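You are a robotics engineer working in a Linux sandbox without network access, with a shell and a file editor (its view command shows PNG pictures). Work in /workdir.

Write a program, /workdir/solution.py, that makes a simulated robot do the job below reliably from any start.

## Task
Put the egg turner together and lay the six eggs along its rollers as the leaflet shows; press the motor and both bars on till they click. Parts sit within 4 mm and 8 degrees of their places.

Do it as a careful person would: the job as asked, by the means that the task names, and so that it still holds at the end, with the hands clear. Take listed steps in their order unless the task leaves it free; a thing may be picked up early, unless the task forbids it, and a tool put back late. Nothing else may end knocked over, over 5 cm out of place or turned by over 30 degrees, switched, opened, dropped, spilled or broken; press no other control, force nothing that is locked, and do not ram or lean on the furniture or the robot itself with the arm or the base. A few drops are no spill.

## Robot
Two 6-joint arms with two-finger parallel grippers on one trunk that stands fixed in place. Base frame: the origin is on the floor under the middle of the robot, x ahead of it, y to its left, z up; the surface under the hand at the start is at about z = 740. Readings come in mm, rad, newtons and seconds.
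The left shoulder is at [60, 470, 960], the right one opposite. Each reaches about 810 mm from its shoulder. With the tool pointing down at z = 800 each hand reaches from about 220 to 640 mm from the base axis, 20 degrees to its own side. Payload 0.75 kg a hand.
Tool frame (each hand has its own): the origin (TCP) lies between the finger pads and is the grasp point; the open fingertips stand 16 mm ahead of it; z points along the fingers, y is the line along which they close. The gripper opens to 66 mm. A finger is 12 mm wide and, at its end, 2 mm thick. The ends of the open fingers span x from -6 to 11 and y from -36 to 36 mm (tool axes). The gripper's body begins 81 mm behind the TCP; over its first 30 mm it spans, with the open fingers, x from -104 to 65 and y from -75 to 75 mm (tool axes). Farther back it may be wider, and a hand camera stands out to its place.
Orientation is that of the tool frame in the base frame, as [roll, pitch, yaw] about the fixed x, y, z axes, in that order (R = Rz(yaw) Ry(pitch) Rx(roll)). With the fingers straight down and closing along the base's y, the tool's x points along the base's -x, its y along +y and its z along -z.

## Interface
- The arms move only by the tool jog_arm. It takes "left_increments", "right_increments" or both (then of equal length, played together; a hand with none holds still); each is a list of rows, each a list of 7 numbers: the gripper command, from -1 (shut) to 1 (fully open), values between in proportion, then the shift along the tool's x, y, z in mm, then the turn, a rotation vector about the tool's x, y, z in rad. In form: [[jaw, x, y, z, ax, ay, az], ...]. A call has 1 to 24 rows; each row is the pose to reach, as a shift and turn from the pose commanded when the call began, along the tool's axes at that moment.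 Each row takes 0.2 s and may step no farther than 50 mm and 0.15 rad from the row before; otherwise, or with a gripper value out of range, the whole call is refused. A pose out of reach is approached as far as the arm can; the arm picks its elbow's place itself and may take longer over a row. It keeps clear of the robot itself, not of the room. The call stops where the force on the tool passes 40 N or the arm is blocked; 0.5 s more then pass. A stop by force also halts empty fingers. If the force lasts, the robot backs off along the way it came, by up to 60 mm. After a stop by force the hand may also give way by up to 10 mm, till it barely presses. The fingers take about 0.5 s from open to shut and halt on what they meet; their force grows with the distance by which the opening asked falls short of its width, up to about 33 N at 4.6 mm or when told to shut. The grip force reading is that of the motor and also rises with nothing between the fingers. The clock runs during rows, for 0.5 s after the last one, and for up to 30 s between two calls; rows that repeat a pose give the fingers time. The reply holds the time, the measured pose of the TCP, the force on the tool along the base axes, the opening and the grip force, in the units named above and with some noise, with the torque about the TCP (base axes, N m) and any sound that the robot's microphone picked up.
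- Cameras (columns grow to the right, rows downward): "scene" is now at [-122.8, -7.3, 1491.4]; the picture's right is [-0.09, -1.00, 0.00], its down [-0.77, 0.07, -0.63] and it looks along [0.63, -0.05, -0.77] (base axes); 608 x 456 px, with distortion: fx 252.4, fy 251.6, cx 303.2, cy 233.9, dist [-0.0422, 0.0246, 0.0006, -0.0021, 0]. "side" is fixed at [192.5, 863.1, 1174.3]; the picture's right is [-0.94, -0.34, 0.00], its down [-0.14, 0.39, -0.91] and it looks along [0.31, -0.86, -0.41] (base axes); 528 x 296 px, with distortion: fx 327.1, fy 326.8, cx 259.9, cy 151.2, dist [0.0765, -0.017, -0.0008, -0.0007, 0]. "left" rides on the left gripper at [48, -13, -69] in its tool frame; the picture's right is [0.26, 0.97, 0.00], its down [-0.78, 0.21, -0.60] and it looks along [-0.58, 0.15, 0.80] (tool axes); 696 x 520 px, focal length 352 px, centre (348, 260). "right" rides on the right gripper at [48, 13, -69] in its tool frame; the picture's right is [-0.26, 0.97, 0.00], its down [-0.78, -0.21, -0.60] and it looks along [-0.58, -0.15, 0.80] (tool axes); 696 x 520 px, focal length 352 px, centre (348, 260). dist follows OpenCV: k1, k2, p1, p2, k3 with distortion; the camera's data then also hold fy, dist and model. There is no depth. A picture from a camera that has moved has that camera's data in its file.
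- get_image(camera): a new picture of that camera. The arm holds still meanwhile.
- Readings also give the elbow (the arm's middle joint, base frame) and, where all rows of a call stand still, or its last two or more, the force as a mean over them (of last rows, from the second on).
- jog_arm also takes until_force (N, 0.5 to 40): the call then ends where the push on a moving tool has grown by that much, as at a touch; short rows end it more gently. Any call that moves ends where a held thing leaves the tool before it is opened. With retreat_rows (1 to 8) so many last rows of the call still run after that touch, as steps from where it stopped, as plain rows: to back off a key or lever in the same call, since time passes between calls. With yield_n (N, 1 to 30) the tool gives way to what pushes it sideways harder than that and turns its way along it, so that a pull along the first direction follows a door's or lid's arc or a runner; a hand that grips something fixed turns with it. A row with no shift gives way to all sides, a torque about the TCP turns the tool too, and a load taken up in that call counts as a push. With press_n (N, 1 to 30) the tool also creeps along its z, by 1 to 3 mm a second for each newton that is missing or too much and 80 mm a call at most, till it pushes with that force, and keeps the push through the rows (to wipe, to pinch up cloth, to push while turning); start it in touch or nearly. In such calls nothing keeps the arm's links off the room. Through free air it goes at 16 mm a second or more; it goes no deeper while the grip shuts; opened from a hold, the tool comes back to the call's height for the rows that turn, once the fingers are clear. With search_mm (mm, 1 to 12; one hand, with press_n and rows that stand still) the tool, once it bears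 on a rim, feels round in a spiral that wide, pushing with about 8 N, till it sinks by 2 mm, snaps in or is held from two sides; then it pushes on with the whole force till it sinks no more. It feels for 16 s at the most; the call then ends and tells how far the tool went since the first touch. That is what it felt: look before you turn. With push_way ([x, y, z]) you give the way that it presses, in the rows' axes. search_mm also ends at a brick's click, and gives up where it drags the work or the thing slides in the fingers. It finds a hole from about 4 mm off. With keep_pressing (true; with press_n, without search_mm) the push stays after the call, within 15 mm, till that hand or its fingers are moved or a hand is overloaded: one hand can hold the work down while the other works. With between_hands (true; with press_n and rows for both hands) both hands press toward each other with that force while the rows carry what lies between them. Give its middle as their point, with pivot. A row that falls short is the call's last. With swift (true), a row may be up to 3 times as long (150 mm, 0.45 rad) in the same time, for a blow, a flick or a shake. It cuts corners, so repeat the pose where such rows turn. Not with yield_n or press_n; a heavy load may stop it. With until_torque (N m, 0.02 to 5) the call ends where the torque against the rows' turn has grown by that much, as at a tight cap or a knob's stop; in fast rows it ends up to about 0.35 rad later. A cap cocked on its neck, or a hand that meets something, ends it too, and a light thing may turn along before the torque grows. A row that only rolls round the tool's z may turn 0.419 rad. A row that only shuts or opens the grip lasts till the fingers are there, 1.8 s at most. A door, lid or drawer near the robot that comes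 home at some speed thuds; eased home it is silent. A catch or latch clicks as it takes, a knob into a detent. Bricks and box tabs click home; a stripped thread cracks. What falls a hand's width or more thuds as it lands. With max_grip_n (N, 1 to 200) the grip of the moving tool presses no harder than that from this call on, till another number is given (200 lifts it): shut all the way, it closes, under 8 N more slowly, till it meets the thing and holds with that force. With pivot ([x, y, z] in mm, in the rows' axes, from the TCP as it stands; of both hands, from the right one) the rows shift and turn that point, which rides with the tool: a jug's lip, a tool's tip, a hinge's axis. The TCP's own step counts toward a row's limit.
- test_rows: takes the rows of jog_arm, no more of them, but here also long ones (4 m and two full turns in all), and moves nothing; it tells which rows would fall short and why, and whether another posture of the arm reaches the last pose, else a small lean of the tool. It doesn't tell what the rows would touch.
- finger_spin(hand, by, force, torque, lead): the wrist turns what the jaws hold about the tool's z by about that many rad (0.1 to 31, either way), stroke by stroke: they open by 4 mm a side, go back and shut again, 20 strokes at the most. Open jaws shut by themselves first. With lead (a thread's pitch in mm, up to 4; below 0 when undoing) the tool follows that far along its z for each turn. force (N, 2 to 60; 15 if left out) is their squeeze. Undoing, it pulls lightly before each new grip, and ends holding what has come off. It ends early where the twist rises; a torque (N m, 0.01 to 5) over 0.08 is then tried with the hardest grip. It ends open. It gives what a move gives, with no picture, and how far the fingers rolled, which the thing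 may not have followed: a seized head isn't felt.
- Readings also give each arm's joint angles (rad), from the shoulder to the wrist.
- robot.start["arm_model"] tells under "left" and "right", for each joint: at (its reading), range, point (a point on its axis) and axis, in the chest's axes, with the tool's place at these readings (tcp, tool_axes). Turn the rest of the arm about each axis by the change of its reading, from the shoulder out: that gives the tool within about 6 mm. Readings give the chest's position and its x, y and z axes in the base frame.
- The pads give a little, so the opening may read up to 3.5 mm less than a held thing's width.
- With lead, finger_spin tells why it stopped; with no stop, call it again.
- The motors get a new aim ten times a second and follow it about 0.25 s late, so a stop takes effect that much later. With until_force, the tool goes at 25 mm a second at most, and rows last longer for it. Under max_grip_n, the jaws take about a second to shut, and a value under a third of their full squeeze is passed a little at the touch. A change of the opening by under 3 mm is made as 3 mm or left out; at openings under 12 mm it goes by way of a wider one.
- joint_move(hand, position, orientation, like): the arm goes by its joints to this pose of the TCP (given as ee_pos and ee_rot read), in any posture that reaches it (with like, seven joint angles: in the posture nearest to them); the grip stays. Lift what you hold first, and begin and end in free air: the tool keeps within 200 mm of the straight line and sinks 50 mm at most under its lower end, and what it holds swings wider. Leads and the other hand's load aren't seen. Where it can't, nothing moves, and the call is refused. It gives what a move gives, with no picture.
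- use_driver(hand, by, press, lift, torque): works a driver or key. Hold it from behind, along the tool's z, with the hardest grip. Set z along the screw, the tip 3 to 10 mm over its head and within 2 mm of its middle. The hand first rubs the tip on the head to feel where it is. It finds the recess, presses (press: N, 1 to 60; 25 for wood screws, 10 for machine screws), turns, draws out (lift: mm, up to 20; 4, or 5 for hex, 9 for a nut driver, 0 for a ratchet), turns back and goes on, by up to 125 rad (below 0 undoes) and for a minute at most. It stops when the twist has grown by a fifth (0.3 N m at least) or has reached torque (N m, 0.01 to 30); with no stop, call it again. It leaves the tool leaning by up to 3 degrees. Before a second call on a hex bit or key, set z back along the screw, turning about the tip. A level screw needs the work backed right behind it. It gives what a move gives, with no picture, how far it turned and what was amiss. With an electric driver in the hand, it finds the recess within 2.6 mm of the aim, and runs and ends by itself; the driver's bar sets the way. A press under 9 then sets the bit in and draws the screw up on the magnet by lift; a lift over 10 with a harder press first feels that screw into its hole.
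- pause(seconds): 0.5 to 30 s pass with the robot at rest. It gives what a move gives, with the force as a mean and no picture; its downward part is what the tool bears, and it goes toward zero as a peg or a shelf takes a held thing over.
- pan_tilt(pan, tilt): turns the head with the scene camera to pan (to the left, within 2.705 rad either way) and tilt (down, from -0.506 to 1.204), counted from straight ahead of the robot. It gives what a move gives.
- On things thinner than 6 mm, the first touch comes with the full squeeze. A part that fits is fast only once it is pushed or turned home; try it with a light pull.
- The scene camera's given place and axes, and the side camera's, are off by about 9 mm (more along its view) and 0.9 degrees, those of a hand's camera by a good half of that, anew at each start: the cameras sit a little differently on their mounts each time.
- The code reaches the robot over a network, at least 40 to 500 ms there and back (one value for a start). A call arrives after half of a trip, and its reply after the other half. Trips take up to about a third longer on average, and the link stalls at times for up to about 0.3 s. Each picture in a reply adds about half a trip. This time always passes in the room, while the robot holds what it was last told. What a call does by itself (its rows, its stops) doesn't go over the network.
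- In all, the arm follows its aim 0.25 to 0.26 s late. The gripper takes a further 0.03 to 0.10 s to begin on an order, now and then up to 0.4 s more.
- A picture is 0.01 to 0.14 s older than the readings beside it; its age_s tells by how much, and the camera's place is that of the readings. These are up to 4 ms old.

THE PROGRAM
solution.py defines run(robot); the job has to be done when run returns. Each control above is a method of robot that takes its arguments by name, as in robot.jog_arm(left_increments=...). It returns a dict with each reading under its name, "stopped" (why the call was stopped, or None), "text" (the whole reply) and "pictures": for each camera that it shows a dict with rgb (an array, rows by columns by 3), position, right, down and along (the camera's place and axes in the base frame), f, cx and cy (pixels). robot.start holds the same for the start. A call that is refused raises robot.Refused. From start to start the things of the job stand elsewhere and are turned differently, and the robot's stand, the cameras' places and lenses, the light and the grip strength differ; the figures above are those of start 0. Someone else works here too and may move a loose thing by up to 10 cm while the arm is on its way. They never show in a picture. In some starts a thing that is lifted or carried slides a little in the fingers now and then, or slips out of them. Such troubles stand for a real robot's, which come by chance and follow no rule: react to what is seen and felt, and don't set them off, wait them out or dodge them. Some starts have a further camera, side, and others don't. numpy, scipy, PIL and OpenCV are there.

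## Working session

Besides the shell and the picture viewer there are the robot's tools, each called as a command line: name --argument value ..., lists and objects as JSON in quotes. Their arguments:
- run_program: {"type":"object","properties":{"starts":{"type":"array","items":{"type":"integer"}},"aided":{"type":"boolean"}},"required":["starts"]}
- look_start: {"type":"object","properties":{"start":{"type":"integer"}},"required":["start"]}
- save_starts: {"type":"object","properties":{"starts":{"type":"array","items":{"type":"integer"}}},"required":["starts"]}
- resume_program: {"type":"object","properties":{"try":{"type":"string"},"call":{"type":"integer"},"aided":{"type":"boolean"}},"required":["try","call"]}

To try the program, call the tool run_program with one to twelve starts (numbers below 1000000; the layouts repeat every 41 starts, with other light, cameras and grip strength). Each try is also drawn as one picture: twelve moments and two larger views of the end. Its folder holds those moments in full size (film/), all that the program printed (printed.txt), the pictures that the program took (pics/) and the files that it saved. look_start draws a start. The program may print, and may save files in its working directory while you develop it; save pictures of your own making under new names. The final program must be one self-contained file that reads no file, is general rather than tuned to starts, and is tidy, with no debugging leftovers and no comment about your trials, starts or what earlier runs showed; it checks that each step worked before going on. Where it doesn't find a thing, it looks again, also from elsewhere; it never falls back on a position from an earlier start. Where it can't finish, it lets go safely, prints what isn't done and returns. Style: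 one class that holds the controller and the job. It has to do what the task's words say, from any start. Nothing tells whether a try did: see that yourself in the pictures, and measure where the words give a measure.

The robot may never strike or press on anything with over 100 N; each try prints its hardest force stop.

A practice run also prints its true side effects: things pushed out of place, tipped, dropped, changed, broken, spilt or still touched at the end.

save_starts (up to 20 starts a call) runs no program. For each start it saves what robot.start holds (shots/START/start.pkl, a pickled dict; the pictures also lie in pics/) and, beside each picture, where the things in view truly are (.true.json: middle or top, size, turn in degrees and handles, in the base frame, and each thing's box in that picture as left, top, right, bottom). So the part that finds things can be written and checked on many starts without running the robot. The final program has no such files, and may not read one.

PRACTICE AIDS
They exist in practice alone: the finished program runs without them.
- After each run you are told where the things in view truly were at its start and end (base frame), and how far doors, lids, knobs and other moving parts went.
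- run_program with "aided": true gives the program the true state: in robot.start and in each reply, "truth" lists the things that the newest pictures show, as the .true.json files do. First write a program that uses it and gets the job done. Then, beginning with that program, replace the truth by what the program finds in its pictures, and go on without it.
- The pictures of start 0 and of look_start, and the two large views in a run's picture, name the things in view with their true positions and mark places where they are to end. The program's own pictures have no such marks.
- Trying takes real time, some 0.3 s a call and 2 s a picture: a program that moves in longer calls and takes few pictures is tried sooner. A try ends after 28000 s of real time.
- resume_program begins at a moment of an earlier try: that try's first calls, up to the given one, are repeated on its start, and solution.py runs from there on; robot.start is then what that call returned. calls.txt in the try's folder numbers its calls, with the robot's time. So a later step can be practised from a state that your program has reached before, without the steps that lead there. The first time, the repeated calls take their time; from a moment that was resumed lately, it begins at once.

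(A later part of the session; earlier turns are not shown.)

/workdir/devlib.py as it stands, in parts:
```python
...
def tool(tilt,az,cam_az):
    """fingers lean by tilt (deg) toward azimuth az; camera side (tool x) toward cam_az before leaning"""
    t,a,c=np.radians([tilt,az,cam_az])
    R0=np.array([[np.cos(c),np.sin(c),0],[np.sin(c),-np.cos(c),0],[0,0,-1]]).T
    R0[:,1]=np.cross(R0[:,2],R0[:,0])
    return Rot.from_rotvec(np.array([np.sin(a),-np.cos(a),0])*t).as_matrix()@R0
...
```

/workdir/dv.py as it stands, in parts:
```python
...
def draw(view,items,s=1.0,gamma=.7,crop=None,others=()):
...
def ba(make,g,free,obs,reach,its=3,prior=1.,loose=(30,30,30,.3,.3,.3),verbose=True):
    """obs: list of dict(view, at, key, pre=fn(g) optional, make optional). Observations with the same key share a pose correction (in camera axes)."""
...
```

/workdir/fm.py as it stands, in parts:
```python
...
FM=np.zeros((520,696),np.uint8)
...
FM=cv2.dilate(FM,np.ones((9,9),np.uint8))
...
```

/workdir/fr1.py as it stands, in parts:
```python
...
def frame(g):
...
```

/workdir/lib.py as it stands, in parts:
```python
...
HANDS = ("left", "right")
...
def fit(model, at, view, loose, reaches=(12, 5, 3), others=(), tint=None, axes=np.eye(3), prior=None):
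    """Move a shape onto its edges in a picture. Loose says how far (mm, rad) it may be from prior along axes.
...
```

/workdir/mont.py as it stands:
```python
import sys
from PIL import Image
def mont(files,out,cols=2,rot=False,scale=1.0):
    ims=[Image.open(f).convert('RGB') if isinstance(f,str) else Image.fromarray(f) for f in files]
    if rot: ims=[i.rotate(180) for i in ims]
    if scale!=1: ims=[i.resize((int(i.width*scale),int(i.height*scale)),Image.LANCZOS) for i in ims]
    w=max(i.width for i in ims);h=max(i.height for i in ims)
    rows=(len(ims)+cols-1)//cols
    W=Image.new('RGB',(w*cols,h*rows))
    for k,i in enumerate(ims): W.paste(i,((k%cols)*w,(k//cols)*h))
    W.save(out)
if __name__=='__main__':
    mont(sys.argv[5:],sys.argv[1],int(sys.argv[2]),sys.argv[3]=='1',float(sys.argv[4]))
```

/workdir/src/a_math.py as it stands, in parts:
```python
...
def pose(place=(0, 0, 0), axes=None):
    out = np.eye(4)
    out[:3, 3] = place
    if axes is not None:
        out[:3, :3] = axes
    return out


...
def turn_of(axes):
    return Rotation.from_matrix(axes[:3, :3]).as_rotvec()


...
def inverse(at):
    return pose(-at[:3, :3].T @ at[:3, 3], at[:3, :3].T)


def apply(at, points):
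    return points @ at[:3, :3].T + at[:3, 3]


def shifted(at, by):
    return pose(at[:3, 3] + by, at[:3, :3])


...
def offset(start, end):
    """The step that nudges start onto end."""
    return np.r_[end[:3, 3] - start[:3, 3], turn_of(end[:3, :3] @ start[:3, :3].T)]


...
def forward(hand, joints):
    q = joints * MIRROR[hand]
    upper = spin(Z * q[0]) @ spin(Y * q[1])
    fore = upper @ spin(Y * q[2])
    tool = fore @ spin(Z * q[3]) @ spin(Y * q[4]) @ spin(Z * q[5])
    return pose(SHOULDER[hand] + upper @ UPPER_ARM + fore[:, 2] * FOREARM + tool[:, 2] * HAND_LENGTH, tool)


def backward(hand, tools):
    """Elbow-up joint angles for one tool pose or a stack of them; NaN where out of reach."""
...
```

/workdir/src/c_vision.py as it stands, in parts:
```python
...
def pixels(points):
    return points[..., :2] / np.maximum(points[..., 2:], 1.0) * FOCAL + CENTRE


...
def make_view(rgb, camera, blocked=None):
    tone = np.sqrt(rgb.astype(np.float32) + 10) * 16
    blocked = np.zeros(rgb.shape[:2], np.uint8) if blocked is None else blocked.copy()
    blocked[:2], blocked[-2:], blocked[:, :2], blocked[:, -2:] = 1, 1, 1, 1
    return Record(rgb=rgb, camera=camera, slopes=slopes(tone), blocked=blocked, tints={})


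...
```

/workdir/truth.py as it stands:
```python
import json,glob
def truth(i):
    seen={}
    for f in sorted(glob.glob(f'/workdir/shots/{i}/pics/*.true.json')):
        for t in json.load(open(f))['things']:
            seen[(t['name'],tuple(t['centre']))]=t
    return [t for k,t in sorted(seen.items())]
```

```bash
cd /workdir
cat > fr4.py <<'E'
from fr1 import *
import fm
g=pickle.load(open('fr2.pkl','rb'));g.update(pl=11.3,ch=1.4,ky0=-127.5,kx0=71.8)
S=pickle.load(open('s1.pkl','rb'));C,g3,K=pickle.load(open('ba3.pkl','rb'))
cx,cy=(g3['x0']+g3['x1'])/2,(g3['y0']+g3['y1'])/2;sc=28/g3['d'];obs=[];m=frame(g)
for i in C:
    c,R=C[i];v=make_view(S[i]['pic']['rgb'],pose((c-[cx,cy,g3['zw']])*sc+[0,0,36.3],R),fm.FM)
    r=fit(m,np.eye(4),v,(3,3,3,.02,.02,.02),(10,5,3))
    if r.score>.65:obs.append(dict(view=v,at=r.at,key=i))
print(len(obs),len(C))
for reach in (4,3,3): g=ba(frame,g,[k for k in g if k not in('d','zw','y0','i0')],obs,reach,prior=10,loose=(3,3,3,.02,.02,.02))
m=frame(g);ims=[]
for P in([92,-100,14],[58,122,50],[95,74,34],[-104,-91,42]):
    L=[]
    for o in obs:
        a=apply(inverse(o['view'].camera)@o['at'],np.array(P,float));u=pixels(a)
        if a[2]>0 and 60<u[0]<630 and 60<u[1]<460 and not fm.FM[int(u[1]),int(u[0])]:L.append((a[2],u,o))
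    for d,u,o in sorted(L,key=lambda a:a[0])[:3]:
        s=d/30 if P[0]!=92 else d/55;im=draw(o['view'],[(m,o['at'])],s=s,gamma=1.3);im=np.pad(im,((220,220),(220,220),(0,0)));x,y=(u*s).astype(int);ims.append(im[y:y+440,x:x+440])
mont(ims,'v/a.png',4);pickle.dump(g,open('fr4.pkl','wb'))
E
python fr4.py; python - <<'E'
from dv import *
for st in(0,4):
    s,l=pickle.load(open(f'runs/006_start{st}/survey.pkl','rb'))
    for h in HANDS[st//4:][:1]:
        prev=None
        for o in l:
            if o['hand']!=h or o['tag']=='grip':continue
            rd=o['read'];q=backward(h,pose(rd[h+'_ee_pos'],Rotation.from_euler('xyz',rd[h+'_ee_rot']).as_matrix()));qc=backward(h,pose(o['cmd'][0],o['cmd'][1]))
            if prev is not None and (o['tag']=='ramp' or st==4):print(o['tag'],' '.join('%5d'%a for a in(qc-prev)*1e3),'|',' '.join('%6.1f'%a for a in(q-qc)*1e3),'|',q[1:3],q[4].round(2),np.array(rd[h+'_ft_force']))
            prev=qc
E
```

```text
32 33
4 0.87 {'px': 115.16, 'py': 132.12, 'pz': 8.6, 'n0': -106.22, 'n1': -100.19, 'i1': 51.69, 'o0': 65.5, 'o1': 71.66, 'wy': 115.19, 'zs': 24.48, 'hw': 4.47, 'hm': 4.43, 'ym': -98.16, 'nx': -104.23, 'na': -91.28, 'nb': 119.26, 'pa': 7.82, 'pay': 6.88, 'zn': 36.98, 'fx': 58.52, 'fy': 122.43, 'pb': 7.75, 'pby': 7.03, 'zf': 44.78, 'pr': 3.81, 'pl': 11.24, 'ch': 1.5, 'tx': 95.45, 'ty': 74.25, 'tR': 9.97, 'tr': 4.21, 'tz': 34.32, 'kx0': 71.92, 'kx1': 113.83, 'ky0': -127.85, 'ky1': -71.86, 'kt': 3.72, 'kz': 14.07, 'cx': -0.11, 'cy': 0.02}
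3 0.877 {'px': 115.08, 'py': 132.09, 'pz': 8.59, 'n0': -106.37, 'n1': -100.33, 'i1': 51.39, 'o0': 65.29, 'o1': 71.45, 'wy': 115.18, 'zs': 24.46, 'hw': 4.47, 'hm': 4.42, 'ym': -98.1, 'nx': -104.37, 'na': -91.28, 'nb': 119.22, 'pa': 7.83, 'pay': 6.87, 'zn': 36.95, 'fx': 58.36, 'fy': 122.37, 'pb': 7.93, 'pby': 7.03, 'zf': 44.69, 'pr': 3.81, 'pl': 11.29, 'ch': 1.51, 'tx': 95.24, 'ty': 74.26, 'tR': 9.98, 'tr': 4.22, 'tz': 34.31, 'kx0': 71.68, 'kx1': 113.63, 'ky0': -128.12, 'ky1': -71.76, 'kt': 3.78, 'kz': 14.01, 'cx': -0.34, 'cy': 0.02}
3 0.882 {'px': 115.08, 'py': 132.1, 'pz': 8.62, 'n0': -106.41, 'n1': -100.37, 'i1': 51.37, 'o0': 65.27, 'o1': 71.43, 'wy': 115.19, 'zs': 24.49, 'hw': 4.47, 'hm': 4.44, 'ym': -98.1, 'nx': -104.41, 'na': -91.29, 'nb': 119.21, 'pa': 7.83, 'pay': 6.87, 'zn': 36.97, 'fx': 58.34, 'fy': 122.37, 'pb': 7.93, 'pby': 7.03, 'zf': 44.69, 'pr': 3.81, 'pl': 11.29, 'ch': 1.51, 'tx': 95.21, 'ty': 74.27, 'tR': 9.98, 'tr': 4.22, 'tz': 34.32, 'kx0': 71.64, 'kx1': 113.63, 'ky0': -128.48, 'ky1': -71.7, 'kt': 3.79, 'kz': 13.95, 'cx': -0.39, 'cy': 0.02}
ramp     3     7     5     4     5     3 |   -2.9   13.6    3.7   -1.9    1.7   -0.7 | [0.54 1.5 ] 0.88 [ 1.  -0.7 -0.7]
ramp     4     8     4     4     4     4 |   -1.9    6.1    5.5   -2.9   -3.2   -3.9 | [0.54 1.51] 0.88 [ 2.1 -2.   1. ]
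ramp     4     7     4     3     5     4 |   -2.6    0.9    3.2   -2.7   -5.1   -7.6 | [0.54 1.51] 0.88 [-0.2  0.   1.2]
ramp     3     7     5     4     4     3 |   -1.5    4.5   -2.8   -1.5    1.1    0.5 | [0.56 1.51] 0.89 [-0.2  0.5  1.7]
ramp     3     8     5     3     4     3 |   -3.9    2.0    7.2   -0.2   -2.7   -4.7 | [0.56 1.52] 0.89 [-1.4  1.8  0.7]
ramp     4     7     4     4     5     4 |   -4.0    4.1    1.6   -0.8   -0.7   -7.1 | [0.57 1.52] 0.9 [1.3 0.3 2.7]
ramp     4     8     4     4     4     4 |   -2.7    3.5    1.2   -2.2   -5.4   -0.8 | [0.58 1.53] 0.9 [ 0.2 -0.7  2. ]
ramp    -4    -8    -4    -4    -4    -4 |    1.1   11.8    7.2   -2.0   -0.1    3.4 | [0.58 1.53] 0.9 [-2.1  2.5  0.7]
ramp    -4    -7    -4    -4    -5    -4 |    3.1   20.5    8.5    2.5    6.0    6.1 | [0.58 1.53] 0.9 [-3.5  3.   0. ]
ramp    -3    -8    -5    -3    -4    -3 |    2.4   28.3   12.1    1.2    3.0   -0.1 | [0.58 1.52] 0.89 [-2.4  2.1 -1.9]
ramp    -3    -7    -5    -4    -4    -3 |    1.8   36.4   12.0    1.2    2.5    2.0 | [0.58 1.52] 0.89 [ 0.6 -1.6 -1.4]
ramp    -4    -7    -4    -3    -5    -4 |    1.9   43.7    9.2    2.7    4.6    3.9 | [0.58 1.51] 0.88 [ 0.6 -0.3 -2.1]
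ramp    -4    -8    -4    -4    -4    -4 |    0.8   46.9    5.2   -0.8    2.4    4.2 | [0.57 1.5 ] 0.88 [ 2.9 -2.3 -2.5]
ramp    -3    -7    -5    -4    -5    -3 |    0.6   49.3    5.9    1.3    9.7   -3.4 | [0.57 1.5 ] 0.88 [-0.2  0.3 -3.4]
ramp    -3    -7    -5    -3    -5    -3 |    1.5   46.5   11.4   -0.3    4.0   -3.0 | [0.56 1.5 ] 0.87 [ 0.6 -1.  -2.3]
ramp    -4    -8    -5    -4    -4    -4 |   -1.1   48.9   10.6    4.8    5.9   -6.7 | [0.55 1.49] 0.86 [-1.   0.  -2.9]
ramp    -4    -8    -4    -3    -5    -4 |    1.9   48.7    9.6    2.0    5.1   -0.4 | [0.54 1.49] 0.86 [ 0.1 -1.  -2.9]
ramp    -4    -7    -5    -3    -5    -3 |    2.2   45.8   12.1    3.2    1.6    0.9 | [0.53 1.48] 0.85 [ 2.2 -2.1 -1.7]
ramp     4     7     5     3     5     3 |   -2.3   36.6    8.0   -0.2   -5.1   -3.8 | [0.53 1.48] 0.85 [ 3.5 -2.1 -1. ]
ramp     4     8     4     3     5     4 |   -0.3   28.7    3.1   -3.2   -5.8   -3.0 | [0.53 1.48] 0.85 [ 1.9 -1.9  0.1]
ramp     4     8     5     4     4     4 |   -1.7   20.9   -2.2   -5.1    6.2    2.1 | [0.53 1.48] 0.87 [ 0.5 -0.7  0.9]
ramp     3     7     5     3     5     3 |   -1.0   12.6   -1.9   -5.2    1.8   -0.1 | [0.53 1.49] 0.87 [ 2.5 -2.1  1. ]
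ramp     3     7     5     4     5     3 |    0.5    4.4    0.1   -5.0    0.8   -1.8 | [0.53 1.5 ] 0.87 [-0.4 -0.5  0.6]
ramp     4     8     4     4     4     4 |   -1.5   10.2   -5.7   -1.1    7.2    0.2 | [0.55 1.5 ] 0.89 [-1.5  2.   0.5]
   -41   -46    54     0    -9   -41 |   -1.7   30.7   -9.8   -2.1    9.7   -3.1 | [-0.3   2.04] 1.43 [4.4 1.1 2.6]
big   483   681  -803   -11    88   145 |   -0.7   -0.2   27.4    0.6   -9.9   -0.2 | [0.35 1.27] 1.5 [-4.4 -4.5 -1. ]
big    20    28   -33     0     3     6 |    2.0    1.9   21.7    1.9   -7.7    0.4 | [0.38 1.23] 1.51 [-4.1 -5.3 -2.7]
big    87   491  -593    29   118  1263 |   -4.0    6.7   15.5   -1.5   -3.3   -3.3 | [0.88 0.63] 1.63 [ -6.7 -10.   -2.7]
big     0     0     0     0     0     0 |   -3.7    4.9   18.8   -1.9   -6.8   -4.0 | [0.88 0.64] 1.63 [-7.4 -8.8 -3.1]
big  -102  -559   724  -120  -250  -879 |    2.2   44.2   -6.3    0.9    7.0    4.5 | [0.36 1.33] 1.39 [4.9 5.4 1. ]
big  -102  -559   724  -120  -250  -879 |   11.3   29.5   -3.3    1.3    8.5   12.3 | [-0.22  2.06] 1.14 [4.5 3.8 1.6]
big   -21  -116   150   -25   -52  -183 |    2.3   25.0    0.2    0.3    5.5    6.6 | [-0.34  2.22] 1.09 [2.8 3.4 0.6]
big     2   569  -668   247   120  1117 |    0.1   -1.0   20.7   -1.3   -7.5   -6.3 | [0.2  1.57] 1.2 [-3.5 -3.9 -1.5]
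big     2   569  -668   247   120  1117 |   -0.9    3.4   19.2   -4.3   -3.5   -9.4 | [0.78 0.9 ] 1.32 [-7.6 -6.7  0. ]
big     0     0     0     0     0     0 |   -0.5    4.5   17.2   -4.4   -2.6   -2.0 | [0.78 0.9 ] 1.32 [-4.5 -4.2  0.2]
big  -160  -123   159  -181   -99 -2413 |    0.7   49.3    1.9    4.4    2.0    1.8 | [0.7  1.04] 1.23 [9.1 6.2 0.6]
big  -106   -82   106  -120   -66 -1608 |   -1.1   44.3    7.5   -0.3    0.2   -2.2 | [0.61 1.15] 1.16 [ 6.6  3.4 -1.7]
big  -103   -83   523   848  -275  -156 |    2.2   42.8   -3.5   -8.7    4.3    3.5 | [0.53 1.66] 0.89 [ 6.4  2.7 -1. ]
big   271    68  -393  -283   296  1686 |   -1.6    8.1    4.8   -2.8    6.2   -0.5 | [0.56 1.28] 1.19 [-7.  -4.3  0. ]
big   271    68  -393  -283   296  1686 |   -2.4    7.6   10.9   -0.6   -0.5   -3.1 | [0.63 0.89] 1.48 [-6.5 -7.3 -2.1]
big    33     8   -49   -35    37   210 |   -2.8    9.7    6.9    1.7   -1.2   -3.8 | [0.64 0.84] 1.51 [-4.9 -8.1 -3.3]
big   -98  -467   724  -286  -377  -737 |    5.4   39.3    2.2    1.1    2.1   10.2 | [0.2  1.56] 1.14 [3.7 6.1 0.6]
big   -98  -467   724  -286  -377  -737 |    5.7   26.9    0.1    3.2    3.4    9.0 | [-0.28  2.28] 0.76 [3.3 3.8 0.7]
big    -8   -38    60   -23   -31   -61 |   -0.1   25.7   -2.9    2.0    7.3    0.5 | [-0.32  2.34] 0.73 [3.6 4.  0.1]
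big  -315   354  -356   564   165  -973 |    3.4   -0.5   15.7   -5.9   -7.7    7.9 | [0.01 2.  ] 0.88 [-3.7 -1.8 -1. ]
big  -236   265  -267   423   123  -730 |    0.9    2.8   13.4   -2.1   -4.7   -3.1 | [0.28 1.73] 1.01 [-2.8  0.1  1.5]
big   452   -14  -199  -322   242  1705 |   -1.9   16.6    8.6   -2.1   -0.8   -5.5 | [0.28 1.53] 1.26 [-3.9 -3.3 -3. ]
big   169    -5   -74  -120    91   639 |   -2.5   21.5   18.8   -1.3   -5.3   -1.8 | [0.28 1.46] 1.34 [-0.9 -1.9 -3.1]
big  -153  -493   544  -118   -16  -698 |   -0.7   27.4   -1.8    4.5    3.4   -0.3 | [-0.21  1.99] 1.34 [3.9 4.1 0.9]
big    29   296  -249   -31  -404    13 |   -4.3    3.2   10.6    2.8    8.3   -3.3 | [0.06 1.75] 0.94 [-3.1 -2.8 -1.3]
big    -5   104   -98  -126    70 -1083 |    1.2   -3.8   25.6    1.6   -9.1    3.7 | [0.16 1.67] 0.99 [-4.6 -3.7 -1.7]
big   208   197  -124  -280    18  2235 |   -1.2    2.2   12.5    6.5    3.2   -5.6 | [0.37 1.53] 1.02 [-4.4 -5.2 -1.5]
big   173   164  -104  -233    15  1863 |   -3.8    7.1   10.5    7.1    0.5   -3.8 | [0.54 1.42] 1.03 [-3.6 -5.6 -0.4]
big  -137  -303   350   437  -196 -1511 |   -0.2   40.1   -3.2    4.1    5.6   -1.5 | [0.27 1.76] 0.84 [ 3.5  4.8 -0.7]
big  -137  -303   350   437  -196 -1511 |    4.6   34.7   -5.3   -7.8    6.6   11.2 | [-0.04  2.11] 0.65 [ 4.4  3.9 -0.6]
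big   -17   -37    43    54   -24  -188 |    6.0   31.7   -2.7  -10.3    6.2   14.1 | [-0.08  2.15] 0.62 [3.6 3.7 0.6]
big    66   307  -536  -241   232  1520 |   -2.9   -0.7   20.2    3.9   -4.9   -2.9 | [0.19 1.64] 0.84 [-3.2 -4.6 -1.5]
big    52   243  -425  -191   183  1203 |   -5.6    0.8   20.8    8.1   -5.2   -6.5 | [0.44 1.22] 1.03 [-3.9 -6.2 -1.6]
big  -185   -31    22    87   333 -2585 |    1.3   34.2    0.9    1.8   -1.4    4.9 | [0.44 1.22] 1.36 [3.4 3.6 0.5]
big   -77   -13     9    36   139 -1077 |    2.6   45.2   -3.2   -1.5    1.7    6.8 | [0.44 1.22] 1.51 [ 3.9  4.3 -0.7]
big   368   162  -235    -4    27  2137 |   -4.5    2.0   18.0    0.6   -3.6   -8.3 | [0.55 1.01] 1.53 [-4.2 -6.4 -2. ]
big   153    67   -98    -1    11   890 |   -1.6    9.8    9.0   -0.3    0.8   -1.4 | [0.63 0.9 ] 1.55 [-1.9 -4.7 -0.1]
big  -200  -299   590   205  -654  -866 |    5.9   44.0   -3.5  -11.3   10.0   15.5 | [0.37 1.48] 0.9 [4.2 5.9 0.5]
big   -66   -99   196    68  -218  -288 |    4.0   39.7   -3.0   -7.6   11.6   15.2 | [0.26 1.68] 0.68 [ 4.8  5.1 -0.1]
big  -275  -156   425    26    60 -1283 |    4.1   34.0   -4.1   -2.6   -0.5    3.3 | [0.1 2.1] 0.73 [ 4.3  4.  -1.2]
big  -101   396  -665  -251   489  -781 |    3.6   -1.9   25.3    2.1  -11.9    6.2 | [0.46 1.47] 1.21 [-6.6 -3.1 -0.1]
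big    -4    16   -27   -10    20   -32 |    1.6   -0.7   23.7    0.0   -9.7    1.9 | [0.48 1.44] 1.23 [-5.9 -2.8 -0.7]
big   455    21   -37  -225   -69  2258 |   -4.3    9.3    2.0    7.4    7.1   -7.1 | [0.51 1.38] 1.18 [-3.8 -4.9 -0.8]
big   208    10   -17  -103   -31  1035 |   -4.7    3.7    7.2    4.8    4.5   -8.4 | [0.51 1.37] 1.14 [-0.4 -0.6  1.9]
big  -489  -159   244   433   -29 -1457 |    4.1   37.7    4.1   -5.0    0.3    5.4 | [0.39 1.61] 1.11 [ 5.5  4.2 -0.9]
big  -489  -159   244   433   -29 -1457 |    1.8   30.9    6.5   -5.7   -2.9    7.0 | [0.22 1.86] 1.08 [6.6 1.  0. ]
big  -305   -99   152   270   -18  -910 |    5.0   33.0   -0.7  -10.1   -1.4    7.6 | [0.12 2.  ] 1.06 [ 5.9 -0.1 -0.5]
big   373   317  -721  -546   123   -34 |   -2.7    5.2   10.6   -3.0    0.8   -0.8 | [0.41 1.29] 1.19 [-7.  -1.6 -1.2]
big   421    57   -36  -264    84  2167 |   -5.7    4.9    9.2    1.3    3.6   -7.5 | [0.47 1.25] 1.27 [-3.4 -3.9 -0.8]
big   281    38   -24  -176    56  1444 |   -0.3    4.7   12.4    2.9   -1.4   -4.2 | [0.51 1.23] 1.33 [-4.3 -5.8 -1. ]
big  -182   307  -386   154   158 -1652 |    5.2    5.9   13.9   -5.5   -2.3   11.8 | [0.82 0.85] 1.48 [-8.  -7.3 -1.4]
big   -45    76   -96    38    39  -413 |    5.4    1.0   20.6   -4.7   -7.1    4.5 | [0.89 0.76] 1.52 [-8.8 -7.3 -0.6]
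     0     0   -99     0    99     1 |    3.6    4.4   21.5   -3.9   -8.7    2.4 | [0.89 0.66] 1.62 [-8.1 -7.5 -1.4]
big  -125  -465   987   -10  -750   157 |    3.4   42.4   -4.6    2.3   11.3   -6.0 | [0.46 1.62] 0.89 [ 5.6  4.7 -1.9]
big   -20   -77   164    -1  -125    26 |    1.8   39.3    2.9   -0.8    3.3   -2.7 | [0.38 1.79] 0.75 [ 3.9  3.  -2.2]
ramp     4     8     4     4     4     4 |   -2.0   30.3    1.8   -3.5    0.3    0.1 | [0.38 1.79] 0.75 [ 4.4  2.9 -1.1]
ramp     3     7     5     3     4     4 |   -2.8   21.6    5.1   -1.7   -5.1    2.5 | [0.38 1.8 ] 0.75 [2.9 2.3 0.7]
ramp     3     8     4     4     4     3 |   -3.8   13.9    3.0    1.4   -6.5   -4.9 | [0.38 1.81] 0.76 [2.3 1.1 1.7]
ramp     4     7     4     4     5     4 |   -3.3    5.5    1.2    0.7   -1.9   -5.5 | [0.38 1.81] 0.77 [-0.1 -0.3  1.2]
ramp     4     7     5     3     4     3 |   -6.4    4.3    5.1    2.2   -6.7   -8.3 | [0.39 1.82] 0.77 [-0.8 -0.2  1.5]
ramp     3     8     4     3     4     4 |   -4.5    1.8    5.8    3.3   -8.1   -6.8 | [0.39 1.82] 0.77 [-0.5 -0.7  1. ]
ramp     4     7     5     4     5     3 |   -2.9    4.7    1.1   -1.1   -0.3   -5.6 | [0.4  1.82] 0.78 [-1.1 -1.2  1.1]
ramp    -4    -7    -5    -4    -5    -3 |    0.7   13.7    5.3    2.3    6.4   -2.7 | [0.4  1.82] 0.79 [-2.7 -1.8 -0.7]
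ramp    -3    -8    -4    -3    -4    -4 |    4.7   22.4    9.2   -2.5    9.9    3.6 | [0.41 1.82] 0.78 [-2.5 -0.8 -0.3]
ramp    -4    -7    -5    -3    -4    -3 |    2.0   29.7   10.2   -0.5    9.6    2.7 | [0.4  1.82] 0.78 [-1.7 -0.3 -1.8]
ramp    -4    -7    -4    -4    -5    -4 |   -0.2   37.3   13.4    5.0    4.7    1.8 | [0.4  1.82] 0.77 [ 0.  -0.2 -1.3]
ramp    -3    -8    -4    -4    -4    -3 |    0.7   37.6   13.7    2.3    5.6   -0.6 | [0.4  1.81] 0.76 [ 0.1  0.4 -3.4]
ramp    -3    -7    -5    -3    -4    -4 |    1.1   38.6   12.0    0.2   10.2    2.9 | [0.39 1.8 ] 0.76 [-1.5  0.2 -2.6]
ramp    -4    -8    -4    -4    -4    -4 |    1.8   36.7   12.3   -0.5    7.2   -0.7 | [0.38 1.8 ] 0.76 [ 1.8  1.6 -2.1]
ramp    -4    -7    -4    -3    -5    -4 |    2.4   38.8   15.0   -1.2    6.3   -0.7 | [0.37 1.8 ] 0.75 [ 0.5  0.3 -2.7]
ramp    -4    -7    -4    -4    -5    -4 |   -1.0   42.3    8.2    4.8    7.3   -5.9 | [0.37 1.79] 0.75 [ 0.   0.5 -2.7]
ramp    -4    -8    -4    -3    -4    -3 |    2.2   39.4   10.5    1.8    6.5    2.9 | [0.36 1.78] 0.74 [-0.1  0.9 -3.5]
ramp    -3    -8    -4    -4    -4    -3 |    2.8   38.1   13.7   -1.9    5.1    3.8 | [0.35 1.78] 0.73 [ 1.2  0.9 -3. ]
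ramp     3     8     4     4     4     3 |   -0.8   29.9    7.9    1.7   -1.1   -2.2 | [0.35 1.78] 0.73 [ 0.   0.3 -2.4]
ramp     4     8     4     3     4     3 |   -4.1   21.7    3.9   -1.5   -4.3   -4.4 | [0.35 1.78] 0.73 [ 1.6  0.4 -0.4]
ramp     4     7     4     4     5     4 |   -4.8   13.8   -2.1   -0.8    2.6   -6.6 | [0.35 1.78] 0.75 [-0.1 -0.2 -0.5]
ramp     4     7     4     3     5     4 |   -2.5    5.5   -3.2   -3.1    5.9    0.3 | [0.35 1.78] 0.75 [-0.8 -0.2  2.2]
ramp     4     8     4     4     4     4 |   -1.4   -2.4    6.1   -4.9   -2.2   -1.2 | [0.35 1.8 ] 0.75 [1.8 0.6 1.7]
ramp     3     7     5     3     4     4 |   -4.2   -0.0    1.6    1.4    0.4   -5.8 | [0.36 1.8 ] 0.76 [1.3 0.6 2. ]
     0  -118  -116    -1   234     2 |   -2.5   28.7   20.3    2.0    2.5   -3.0 | [0.27 1.7 ] 1.0 [-1.2 -0.2 -2.8]
  -219  -571   365    -6   431   651 |    6.7   24.1   -6.8   -1.4    3.5   -1.7 | [-0.31  2.04] 1.43 [3.6 1.7 0.4]
```

View /workdir/v/a.png

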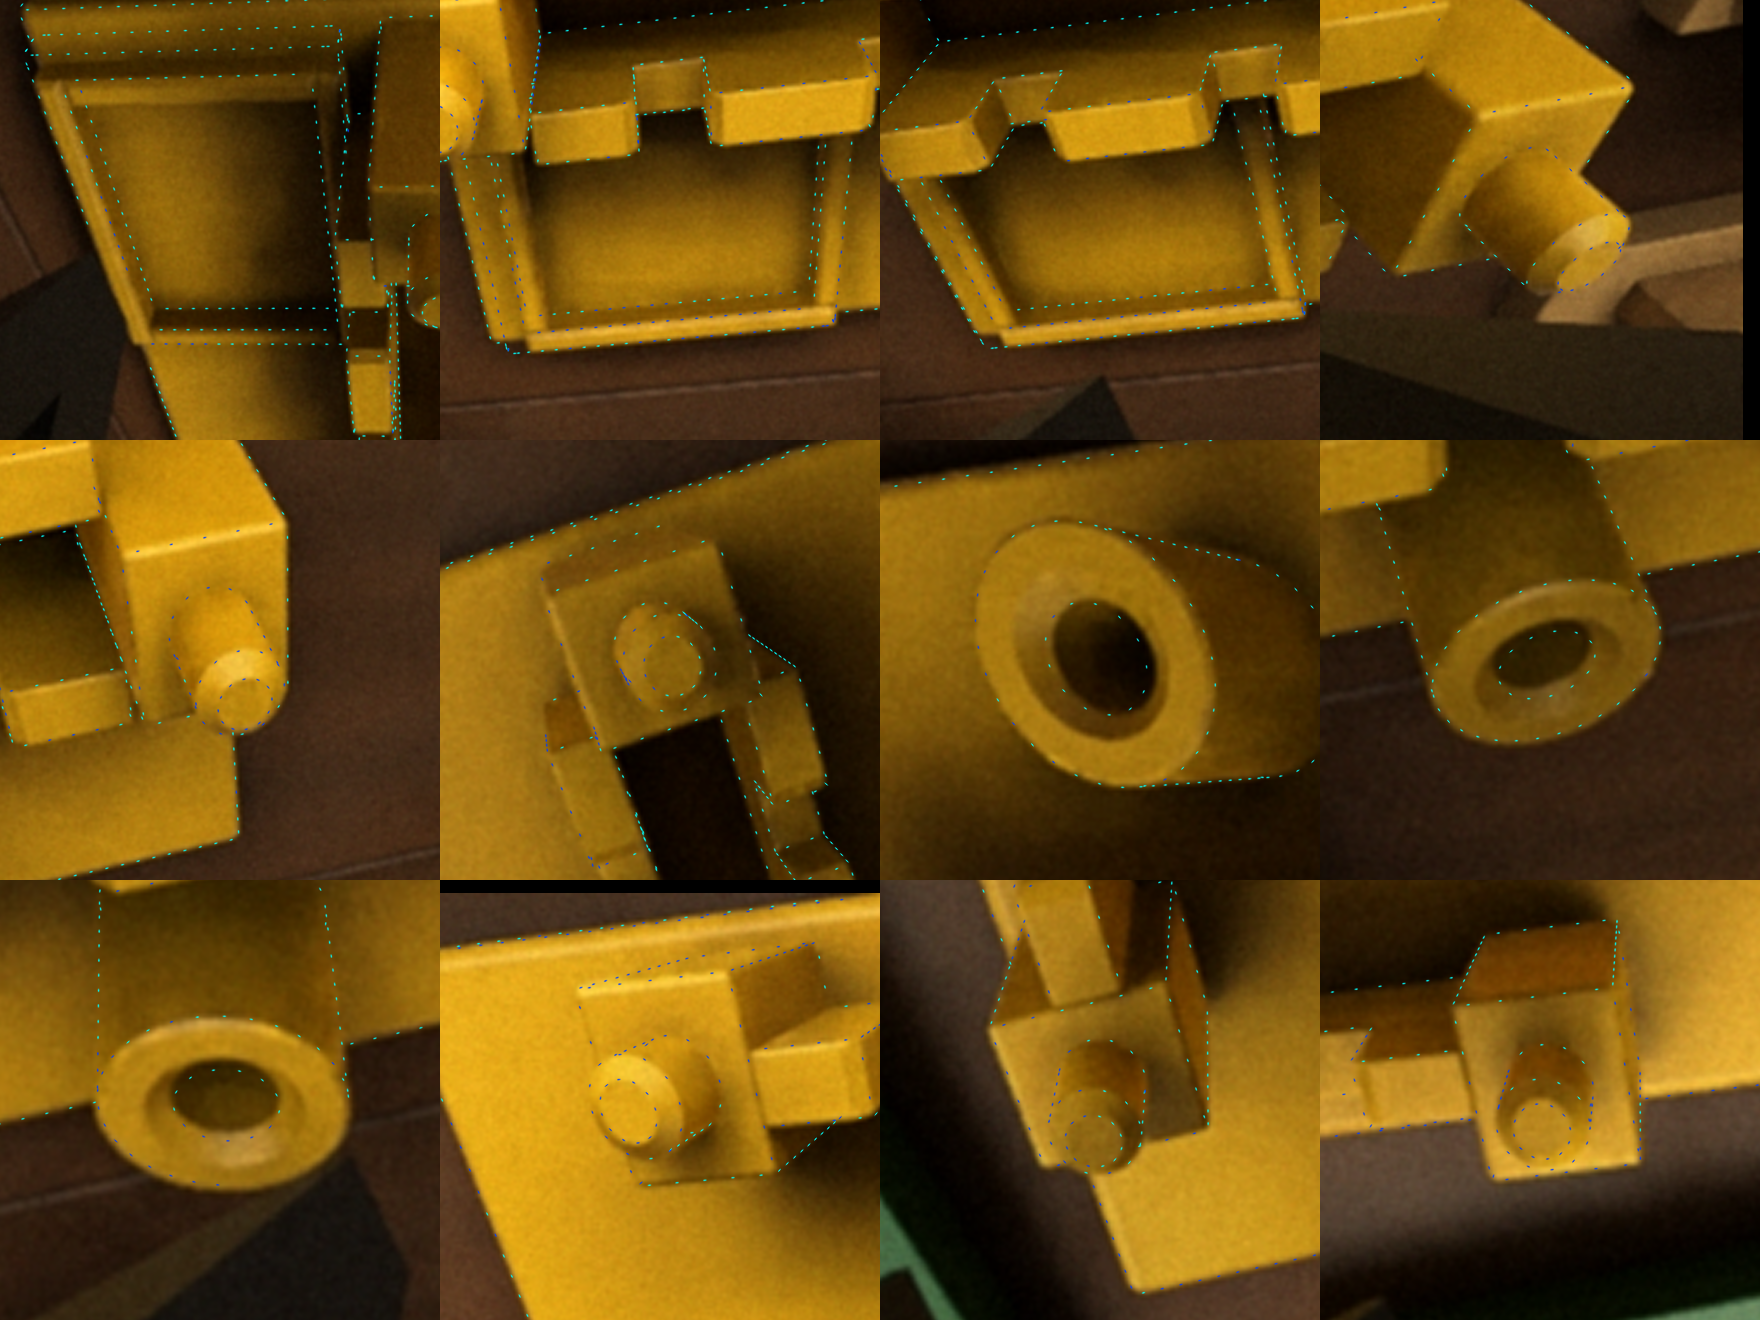

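```bash
cd /workdir
cat > js1.py <<'E'
from dv import *
def jac(h,q):
    T=forward(h,q);return np.array([offset(T,forward(h,q+e*1e-5))/1e-5 for e in np.eye(6)]).T
def rq(rd,h): return backward(h,pose(rd[h+'_ee_pos'],Rotation.from_euler('xyz',rd[h+'_ee_rot']).as_matrix()))
def grav(q):
    return np.array([1,np.sin(q[1]+.197),np.sin(q[1]+q[2]),np.sin(q[1]+q[2])*np.cos(q[4])+np.cos(q[1]+q[2])*np.sin(q[4])*np.cos(q[3])])
if __name__=='__main__':
 for st in(0,4):
    s,l=pickle.load(open(f'runs/006_start{st}/survey.pkl','rb'))
    for h in HANDS:
        A=[]
        for o in l:
            if o['hand']!=h:continue
            rd=o['read'];q=rq(rd,h);qc=backward(h,pose(*o['cmd']));J=jac(h,q);J[:3]/=1e3
            A.append((q,q-qc,J.T@np.r_[rd.get(h+'_mean force',rd[h+'_ft_force']),rd[h+'_ft_torque']]))
        Q,E,T=map(np.array,zip(*A));Gv=np.array([grav(q) for q in Q]);print(st,h)
        for j in range(6):
            M=np.c_[T[:,j],Gv] if j in(1,2,4) else np.c_[T[:,j],Gv[:,0]]
            c=np.linalg.lstsq(M,E[:,j],rcond=None)[0];print('  ',j,'k %.1f'%(1/c[0]),c[1:]*1e3,'res %.1f of %.1f'%((E[:,j]-M@c).std()*1e3,E[:,j].std()*1e3),'tau range',np.percentile(T[:,j],[5,95]))
E
python js1.py
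```

```text
0 left
   0 k 2687.9 [0.1] res 3.2 of 3.2 tau range [-0.48  0.45]
   1 k 150.7 [114.37 -20.19 -92.07   4.35] res 14.4 of 16.1 tau range [-0.87  1.59]
   2 k 348.5 [ 6.05  1.7  -3.74 -1.71] res 6.0 of 7.8 tau range [-2.09  2.8 ]
   3 k -72.7 [-0.93] res 5.5 of 5.8 tau range [-0.21  0.23]
   4 k -1545.1 [ 0.44  3.17 -1.    7.93] res 4.7 of 4.9 tau range [-1.34  2.14]
   5 k 96.7 [0.99] res 6.6 of 6.7 tau range [-0.05  0.04]
0 right
   0 k 1281.7 [-0.04] res 3.5 of 3.5 tau range [-0.63  0.65]
   1 k 123.0 [116.38 -18.96 -92.3    3.9 ] res 15.9 of 17.5 tau range [-0.96  1.69]
   2 k 246.5 [11.18  0.29 -5.65 -1.27] res 5.5 of 8.9 tau range [-2.14  2.83]
   3 k -688.6 [-0.52] res 3.1 of 3.1 tau range [-0.18  0.2 ]
   4 k -833.5 [-0.06  1.66 -2.61 10.15] res 5.1 of 5.5 tau range [-1.37  2.08]
   5 k 47.5 [-0.45] res 4.5 of 4.5 tau range [-0.05  0.05]
4 left
   0 k 1181.3 [0.78] res 3.4 of 3.4 tau range [-0.47  0.63]
   1 k 197.7 [ 75.1   -6.57 -56.26  14.72] res 17.1 of 18.0 tau range [-0.96  1.58]
   2 k 277.6 [-6.44  2.34 10.45  8.26] res 6.0 of 8.5 tau range [-1.9   2.42]
   3 k -282.3 [-1.57] res 5.1 of 5.1 tau range [-0.16  0.17]
   4 k -642.1 [-3.78 -3.37  5.07  6.56] res 5.5 of 5.9 tau range [-1.32  1.75]
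   5 k -579.5 [0.93] res 6.0 of 6.0 tau range [-0.06  0.05]
4 right
   0 k 464.3 [0.02] res 3.3 of 3.4 tau range [-0.43  0.47]
   1 k 170.9 [ 63.69 -21.61 -40.56   2.77] res 15.1 of 16.3 tau range [-0.86  1.43]
   2 k 243.6 [1.7  3.79 2.74 2.26] res 5.1 of 8.7 tau range [-1.93  2.4 ]
   3 k 240.1 [-0.46] res 3.8 of 3.8 tau range [-0.14  0.2 ]
   4 k -623.0 [ 6.14 -2.76 -5.36  7.68] res 4.9 of 5.6 tau range [-1.31  2.01]
   5 k 31.6 [-0.03] res 5.6 of 5.7 tau range [-0.04  0.05]
```

```bash
cd /workdir && cat > solution.py <<'E'
import sys; sys.path.insert(0,'/workdir')
from dv import *
import devlib
from js1 import jac,rq
def run(robot):
    h='right';rng=np.random.default_rng(0);log=[]
    T=pose((420,-330,900),devlib.tool(10,20,180));q=backward(h,T);S=Record(q=q,g=1.)
    robot.joint_move(hand=h,position=T[:3,3].tolist(),orientation=Rotation.from_matrix(T[:3,:3]).as_euler('xyz').tolist(),like=np.insert(q,2,0).tolist())
    def play(Q,tag,**k):
        I=inverse(forward(h,S.q));rows=[[S.g,*(I@forward(h,a))[:3,3],*turn_of(I@forward(h,a))] for a in Q]
        r=robot.jog_arm(right_increments=np.round(rows,6).tolist(),**k);S.q=Q[-1].copy();log.append((tag,S.q,rq(r,h),{a:b for a,b in r.items() if a!='pictures'}))
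        if r['stopped']:print(tag,r['stopped'])
        return log[-1][2]
    def line(b,n): return [S.q+(b-S.q)*(k+1)/n for k in range(n)]
    q0=backward(h,pose((480,-80,900),devlib.tool(20,40,200)));play(line(q0,16),'go')
    for k in range(6):play([S.q],'rest')
    for j,st in((0,.001),(1,.002),(2,.002),(4,.002)):
        play(line(S.q+np.eye(6)[j]*(.05 if j==1 else .03),5),'pre')
        for k in range(14):play([S.q+np.eye(6)[j]*st],f'step{j}')
    way=np.array([.01,.05,.03,.02,.03,.02])
    for n in(3,8,20):
        for k in range(10):
            b=q0+rng.normal(size=6)*.03;play(line(b-way*1.6,4),'back');play(line(b-way*.3,3)+[b-way*.3*(1-(i+1)/n) for i in range(n)],f'slow{n}')
    amp=np.array([.006,.03,.018,.012,.014,.012])
    for k in range(10):
        b=q0+rng.normal(size=6)*.03;play(line(b,4),'back');play([b+amp*(-1)**i*(1-i/22*.7) for i in range(22)]+[b],'dither')
    for k in range(10):
        b=q0+rng.normal(size=6)*.03;play(line(b-way*1.6,4),'back');play(line(b-way*.3,3)+[b-way*.3*min(1,max(0,1-(i+1)/10))+amp*.25*(-1)**i for i in range(14)]+[b],'jiggle')
    S.g=-1
    for P,R in(((300,-520,790),devlib.tool(0,0,180)),((300,-250,790),devlib.tool(25,40,180))):
        play(line(backward(h,pose(np.add(P,(0,0,100)),R)),16),'go');play(line(backward(h,pose(P,R)),8),'go')
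        for k in range(14):
            z=forward(h,log[-1][2])[2,3];qr=play(line(backward(h,shifted(forward(h,S.q),(0,0,-5))),2),'down')
            if k>1 and z-forward(h,qr)[2,3]<1:break
        qa=S.q.copy();J=jac(h,qr)[:3]/1e3
        for F in((0,0,-4),(0,0,-8),(0,0,-14),(3,0,-14),(0,3,-14),(-3,0,-14),(0,-3,-14),(0,0,-20),(0,0,-10),(0,0,-4)):
            b=qa+J.T@np.array(F)/np.array([200,150,150,40,40,40]);play(line(b,4)+[b]*3,f'press{F}')
        play(line(backward(h,pose(np.add(P,(0,0,100)),R)),12),'go')
    pickle.dump(log,open('log.pkl','wb'))
E
python - <<'E'
from truth import truth
for i in (0,2,4):print([(t['name'][:9],t['centre'][:2]) for t in truth(i) if t['centre'][0]<420])
E
```

```text
[('dial ther', [387.0, -300.0]), ('turner mo', [337.0, -447.0]), ('wide gear', [306.0, 0.0])]
[('pullet eg', [375.0, -399.0]), ('turner mo', [332.0, -231.0]), ('wide gear', [294.0, 11.0])]
[('dial ther', [293.0, -450.0]), ('pullet eg', [316.0, -357.0]), ('turner mo', [410.0, -279.0]), ('wide gear', [288.0, -103.0])]
```

run_program --starts '[0]'

```text
start 0: the program crashed; ended at 212 s after 130 calls; force stops 0; side effects: none; picture: runs/007_start0/film.png
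truly, at the start (base frame, mm): egg roller middle [443.0, 347.0, 768.0], turned -90.0 degrees; egg roller middle [443.0, 299.0, 768.0], turned -90.0 degrees; egg roller middle [443.0, 251.0, 768.0], turned -90.0 degrees; egg roller middle [443.0, 203.0, 768.0], turned -90.0 degrees; idler gear middle [647.0, 330.0, 753.0], turned 36.0 degrees; idler gear middle [549.0, 427.0, 753.0], turned 37.0 degrees; idler gear middle [603.0, 415.0, 753.0], turned -67.0 degrees; dial thermometer middle [387.0, -300.0, 758.0], turned 163.0 degrees; pullet egg middle [469.0, -204.0, 768.0], turned -90.0 degrees; pullet egg middle [634.0, -286.0, 760.0], turned 170.0 degrees; pullet egg middle [527.0, -336.0, 767.0], turned 108.0 degrees; pullet egg middle [689.0, -367.0, 760.0], turned 3.0 degrees; pullet egg middle [670.0, -171.0, 759.0], turned 152.0 degrees; pullet egg middle [533.0, -462.0, 760.0], turned -1.0 degrees; turner motor middle [337.0, -447.0, 761.0], turned 148.0 degrees; wide gear bar middle [306.0, 0.0, 747.0], turned -92.0 degrees
truly, at the end (base frame, mm): egg roller middle [443.0, 347.0, 768.0], turned -90.0 degrees; egg roller middle [443.0, 299.0, 768.0], turned -90.0 degrees; egg roller middle [443.0, 251.0, 768.0], turned -90.0 degrees; egg roller middle [443.0, 203.0, 768.0], turned -90.0 degrees; idler gear middle [647.0, 330.0, 753.0], turned 36.0 degrees; idler gear middle [549.0, 427.0, 753.0], turned 37.0 degrees; idler gear middle [603.0, 415.0, 753.0], turned -67.0 degrees; dial thermometer middle [387.0, -300.0, 758.0], turned 163.0 degrees; pullet egg middle [469.0, -204.0, 768.0], turned -90.0 degrees; pullet egg middle [634.0, -286.0, 760.0], turned 170.0 degrees; pullet egg middle [527.0, -336.0, 767.0], turned 108.0 degrees; pullet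 egg middle [689.0, -367.0, 760.0], turned 3.0 degrees; pullet egg middle [670.0, -171.0, 759.0], turned 152.0 degrees; pullet egg middle [533.0, -462.0, 760.0], turned -1.0 degrees; turner motor middle [337.0, -447.0, 761.0], turned 148.0 degrees; wide gear bar middle [306.0, 0.0, 747.0], turned -92.0 degrees
Traceback (most recent call last):
  File "solution.py", line 26, in run
    b=q0+rng.normal(size=6)*.03;play(line(b,4),'back');play([b+amp*(-1)**i*(1-i/22*.7) for i in range(22)]+[b],'dither')
                                                       ~~~~^^^^^^^^^^^^^^^^^^^^^^^^^^^^^^^^^^^^^^^^^^^^^^^^^^^^^^^^^^^^^
  File "solution.py", line 11, in play
    r=robot.jog_arm(right_increments=np.round(rows,6).tolist(),**k);S.q=Q[-1].copy();log.append((tag,S.q,rq(r,h),{a:b for a,b in r.items() if a!='pictures'}))
Refused: row 2 steps farther than a row can; nothing moved
```

```bash
cd /workdir && sed -i 's/amp=np.array(\[.006,.03,.018,.012,.014,.012\])/amp=np.array([.006,.026,-.016,.010,.012,.010])/; s/(300,-520,790)/(280,-560,790)/; s/(300,-250,790)/(290,-210,790)/' solution.py
```

```text
(no output)
```

run_program --starts '[0]'

```text
start 0: the program crashed; ended at 385 s after 197 calls; force stops 1, the hardest at 54 N; side effects: none; picture: runs/008_start0/film.png
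truly, at the start (base frame, mm): egg roller middle [443.0, 347.0, 768.0], turned -90.0 degrees; egg roller middle [443.0, 299.0, 768.0], turned -90.0 degrees; egg roller middle [443.0, 251.0, 768.0], turned -90.0 degrees; egg roller middle [443.0, 203.0, 768.0], turned -90.0 degrees; idler gear middle [647.0, 330.0, 753.0], turned 36.0 degrees; idler gear middle [549.0, 427.0, 753.0], turned 37.0 degrees; idler gear middle [603.0, 415.0, 753.0], turned -67.0 degrees; dial thermometer middle [387.0, -300.0, 758.0], turned 163.0 degrees; pullet egg middle [469.0, -204.0, 768.0], turned -90.0 degrees; pullet egg middle [634.0, -286.0, 760.0], turned 170.0 degrees; pullet egg middle [527.0, -336.0, 767.0], turned 108.0 degrees; pullet egg middle [689.0, -367.0, 760.0], turned 3.0 degrees; pullet egg middle [670.0, -171.0, 759.0], turned 152.0 degrees; pullet egg middle [533.0, -462.0, 760.0], turned -1.0 degrees; turner motor middle [337.0, -447.0, 761.0], turned 148.0 degrees; wide gear bar middle [306.0, 0.0, 747.0], turned -92.0 degrees
truly, at the end (base frame, mm): egg roller middle [443.0, 347.0, 768.0], turned -90.0 degrees; egg roller middle [443.0, 299.0, 768.0], turned -90.0 degrees; egg roller middle [443.0, 251.0, 768.0], turned -90.0 degrees; egg roller middle [443.0, 203.0, 768.0], turned -90.0 degrees; idler gear middle [647.0, 330.0, 753.0], turned 36.0 degrees; idler gear middle [549.0, 427.0, 753.0], turned 37.0 degrees; idler gear middle [603.0, 415.0, 753.0], turned -67.0 degrees; dial thermometer middle [387.0, -300.0, 758.0], turned 163.0 degrees; pullet egg middle [469.0, -204.0, 768.0], turned -90.0 degrees; pullet egg middle [634.0, -286.0, 760.0], turned 170.0 degrees; pullet egg middle [527.0, -336.0, 767.0], turned 108.0 degrees; pullet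 egg middle [689.0, -367.0, 760.0], turned 3.0 degrees; pullet egg middle [670.0, -171.0, 759.0], turned 152.0 degrees; pullet egg middle [533.0, -462.0, 760.0], turned -1.0 degrees; turner motor middle [337.0, -447.0, 761.0], turned 148.0 degrees; wide gear bar middle [306.0, 0.0, 747.0], turned -92.0 degrees
down stopped in row 2 (right hand): the force on the tool passed its limit at 54 N (the readings are from after the stop); the commanded pose is now the measured one
Traceback (most recent call last):
  File "solution.py", line 33, in run
    z=forward(h,log[-1][2])[2,3];qr=play(line(backward(h,shifted(forward(h,S.q),(0,0,-5))),2),'down')
                                    ~~~~^^^^^^^^^^^^^^^^^^^^^^^^^^^^^^^^^^^^^^^^^^^^^^^^^^^^^^^^^^^^^
  File "solution.py", line 11, in play
    r=robot.jog_arm(right_increments=np.round(rows,6).tolist(),**k);S.q=Q[-1].copy();log.append((tag,S.q,rq(r,h),{a:b for a,b in r.items() if a!='pictures'}))
Refused: row 1 steps farther than a row can; nothing moved
```

```bash
cd /workdir && cat > js2.py <<'E'
from js1 import *
import glob
np.set_printoptions(precision=1)
L=pickle.load(open(sorted(glob.glob('runs/*/log.pkl'))[-1],'rb'));h='right'
for t in('rest','step0','step1','step2','step4'):
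    A=np.array([q for a,c,q,r in L if a==t]);E=np.array([q-c for a,c,q,r in L if a==t]);print(t)
    for j in range(6):
        if t=='rest' or j in(int(t[-1]),1,2,4):print('  ',j,(A[:,j]-A[0,j])*1e3,'err0 %.1f'%(E[0,j]*1e3))
for t in('slow3','slow8','slow20','dither','jiggle'):
    E=np.array([q-c for a,c,q,r in L if a==t]);P=np.array([offset(forward(h,c),forward(h,q))[:3] for a,c,q,r in L if a==t]);print(t,E.mean(0)*1e3,E.std(0)*1e3,P.std(0))
for a,c,q,r in L:
    if a[:4] in('down','pres'):print(a,(c-q)*1e3,forward(h,q)[:3,3],np.array(r.get('right_mean force',r['right_ft_force'])),r['right_ft_torque'])
E
python js2.py
```

```text
Traceback (most recent call last):
  File "/workdir/js2.py", line 4, in <module>
    L=pickle.load(open(sorted(glob.glob('runs/*/log.pkl'))[-1],'rb'));h='right'
                       ~~~~~~~~~~~~~~~~~~~~~~~~~~~~~~~~~~~^^^^
IndexError: list index out of range
```

```bash
cd /workdir && tail -22 runs/008_start0/calls.txt | cut -c1-330; ls runs/008_start0 runs/008_start0/film
```

```text
175 346.2 s jog_arm
176 347.2 s jog_arm
177 348.3 s jog_arm
178 349.8 s jog_arm
179 351.8 s jog_arm
180 353.9 s jog_arm
181 355.9 s jog_arm
182 358.0 s jog_arm
183 360.0 s jog_arm
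184 362.1 s jog_arm
185 364.1 s jog_arm
186 366.2 s jog_arm
187 368.2 s jog_arm
188 370.3 s jog_arm
189 373.3 s jog_arm
190 377.1 s jog_arm
191 379.4 s jog_arm
192 380.5 s jog_arm
193 381.5 s jog_arm
194 382.6 s jog_arm
195 383.6 s jog_arm
196 384.7 s jog_arm
runs/008_start0:
calls.txt
film
film.png
pics
printed.txt
solution.py

runs/008_start0/film:
00_0s.png
01_21s.png
02_36s.png
03_57s.png
04_82s.png
05_99s.png
06_130s.png
07_157s.png
08_210s.png
09_264s.png
10_312s.png
11_385s.png
```

```bash
cd /workdir && python - <<'E'
s=open('solution.py').read()
s=s.replace("def run(robot):\n    h='right';rng=np.random.default_rng(0);log=[]","log=[]\ndef run(robot):\n    try:run2(robot)\n    finally:pickle.dump(log,open('log.pkl','wb'))\ndef run2(robot):\n    h='right';rng=np.random.default_rng(0)")
s=s.replace("if r['stopped']:print(tag,r['stopped'])","if r['stopped']:print(tag,r['stopped']);S.q=log[-1][2].copy()")
s=s.replace("(0,0,-5))),2),'down')","(0,0,-4))),3),'down')").replace("if k>1 and z-forward(h,qr)[2,3]<1:break","if k>1 and log[-1][3]['right_ft_force'][2]>4.5 or log[-1][3]['stopped']:break")
s=s.replace("np.array([200,150,150,40,40,40])","np.array([400,400,300,80,80,80])")
open('solution.py','w').write(s)
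E
```

```text
(no output)
```

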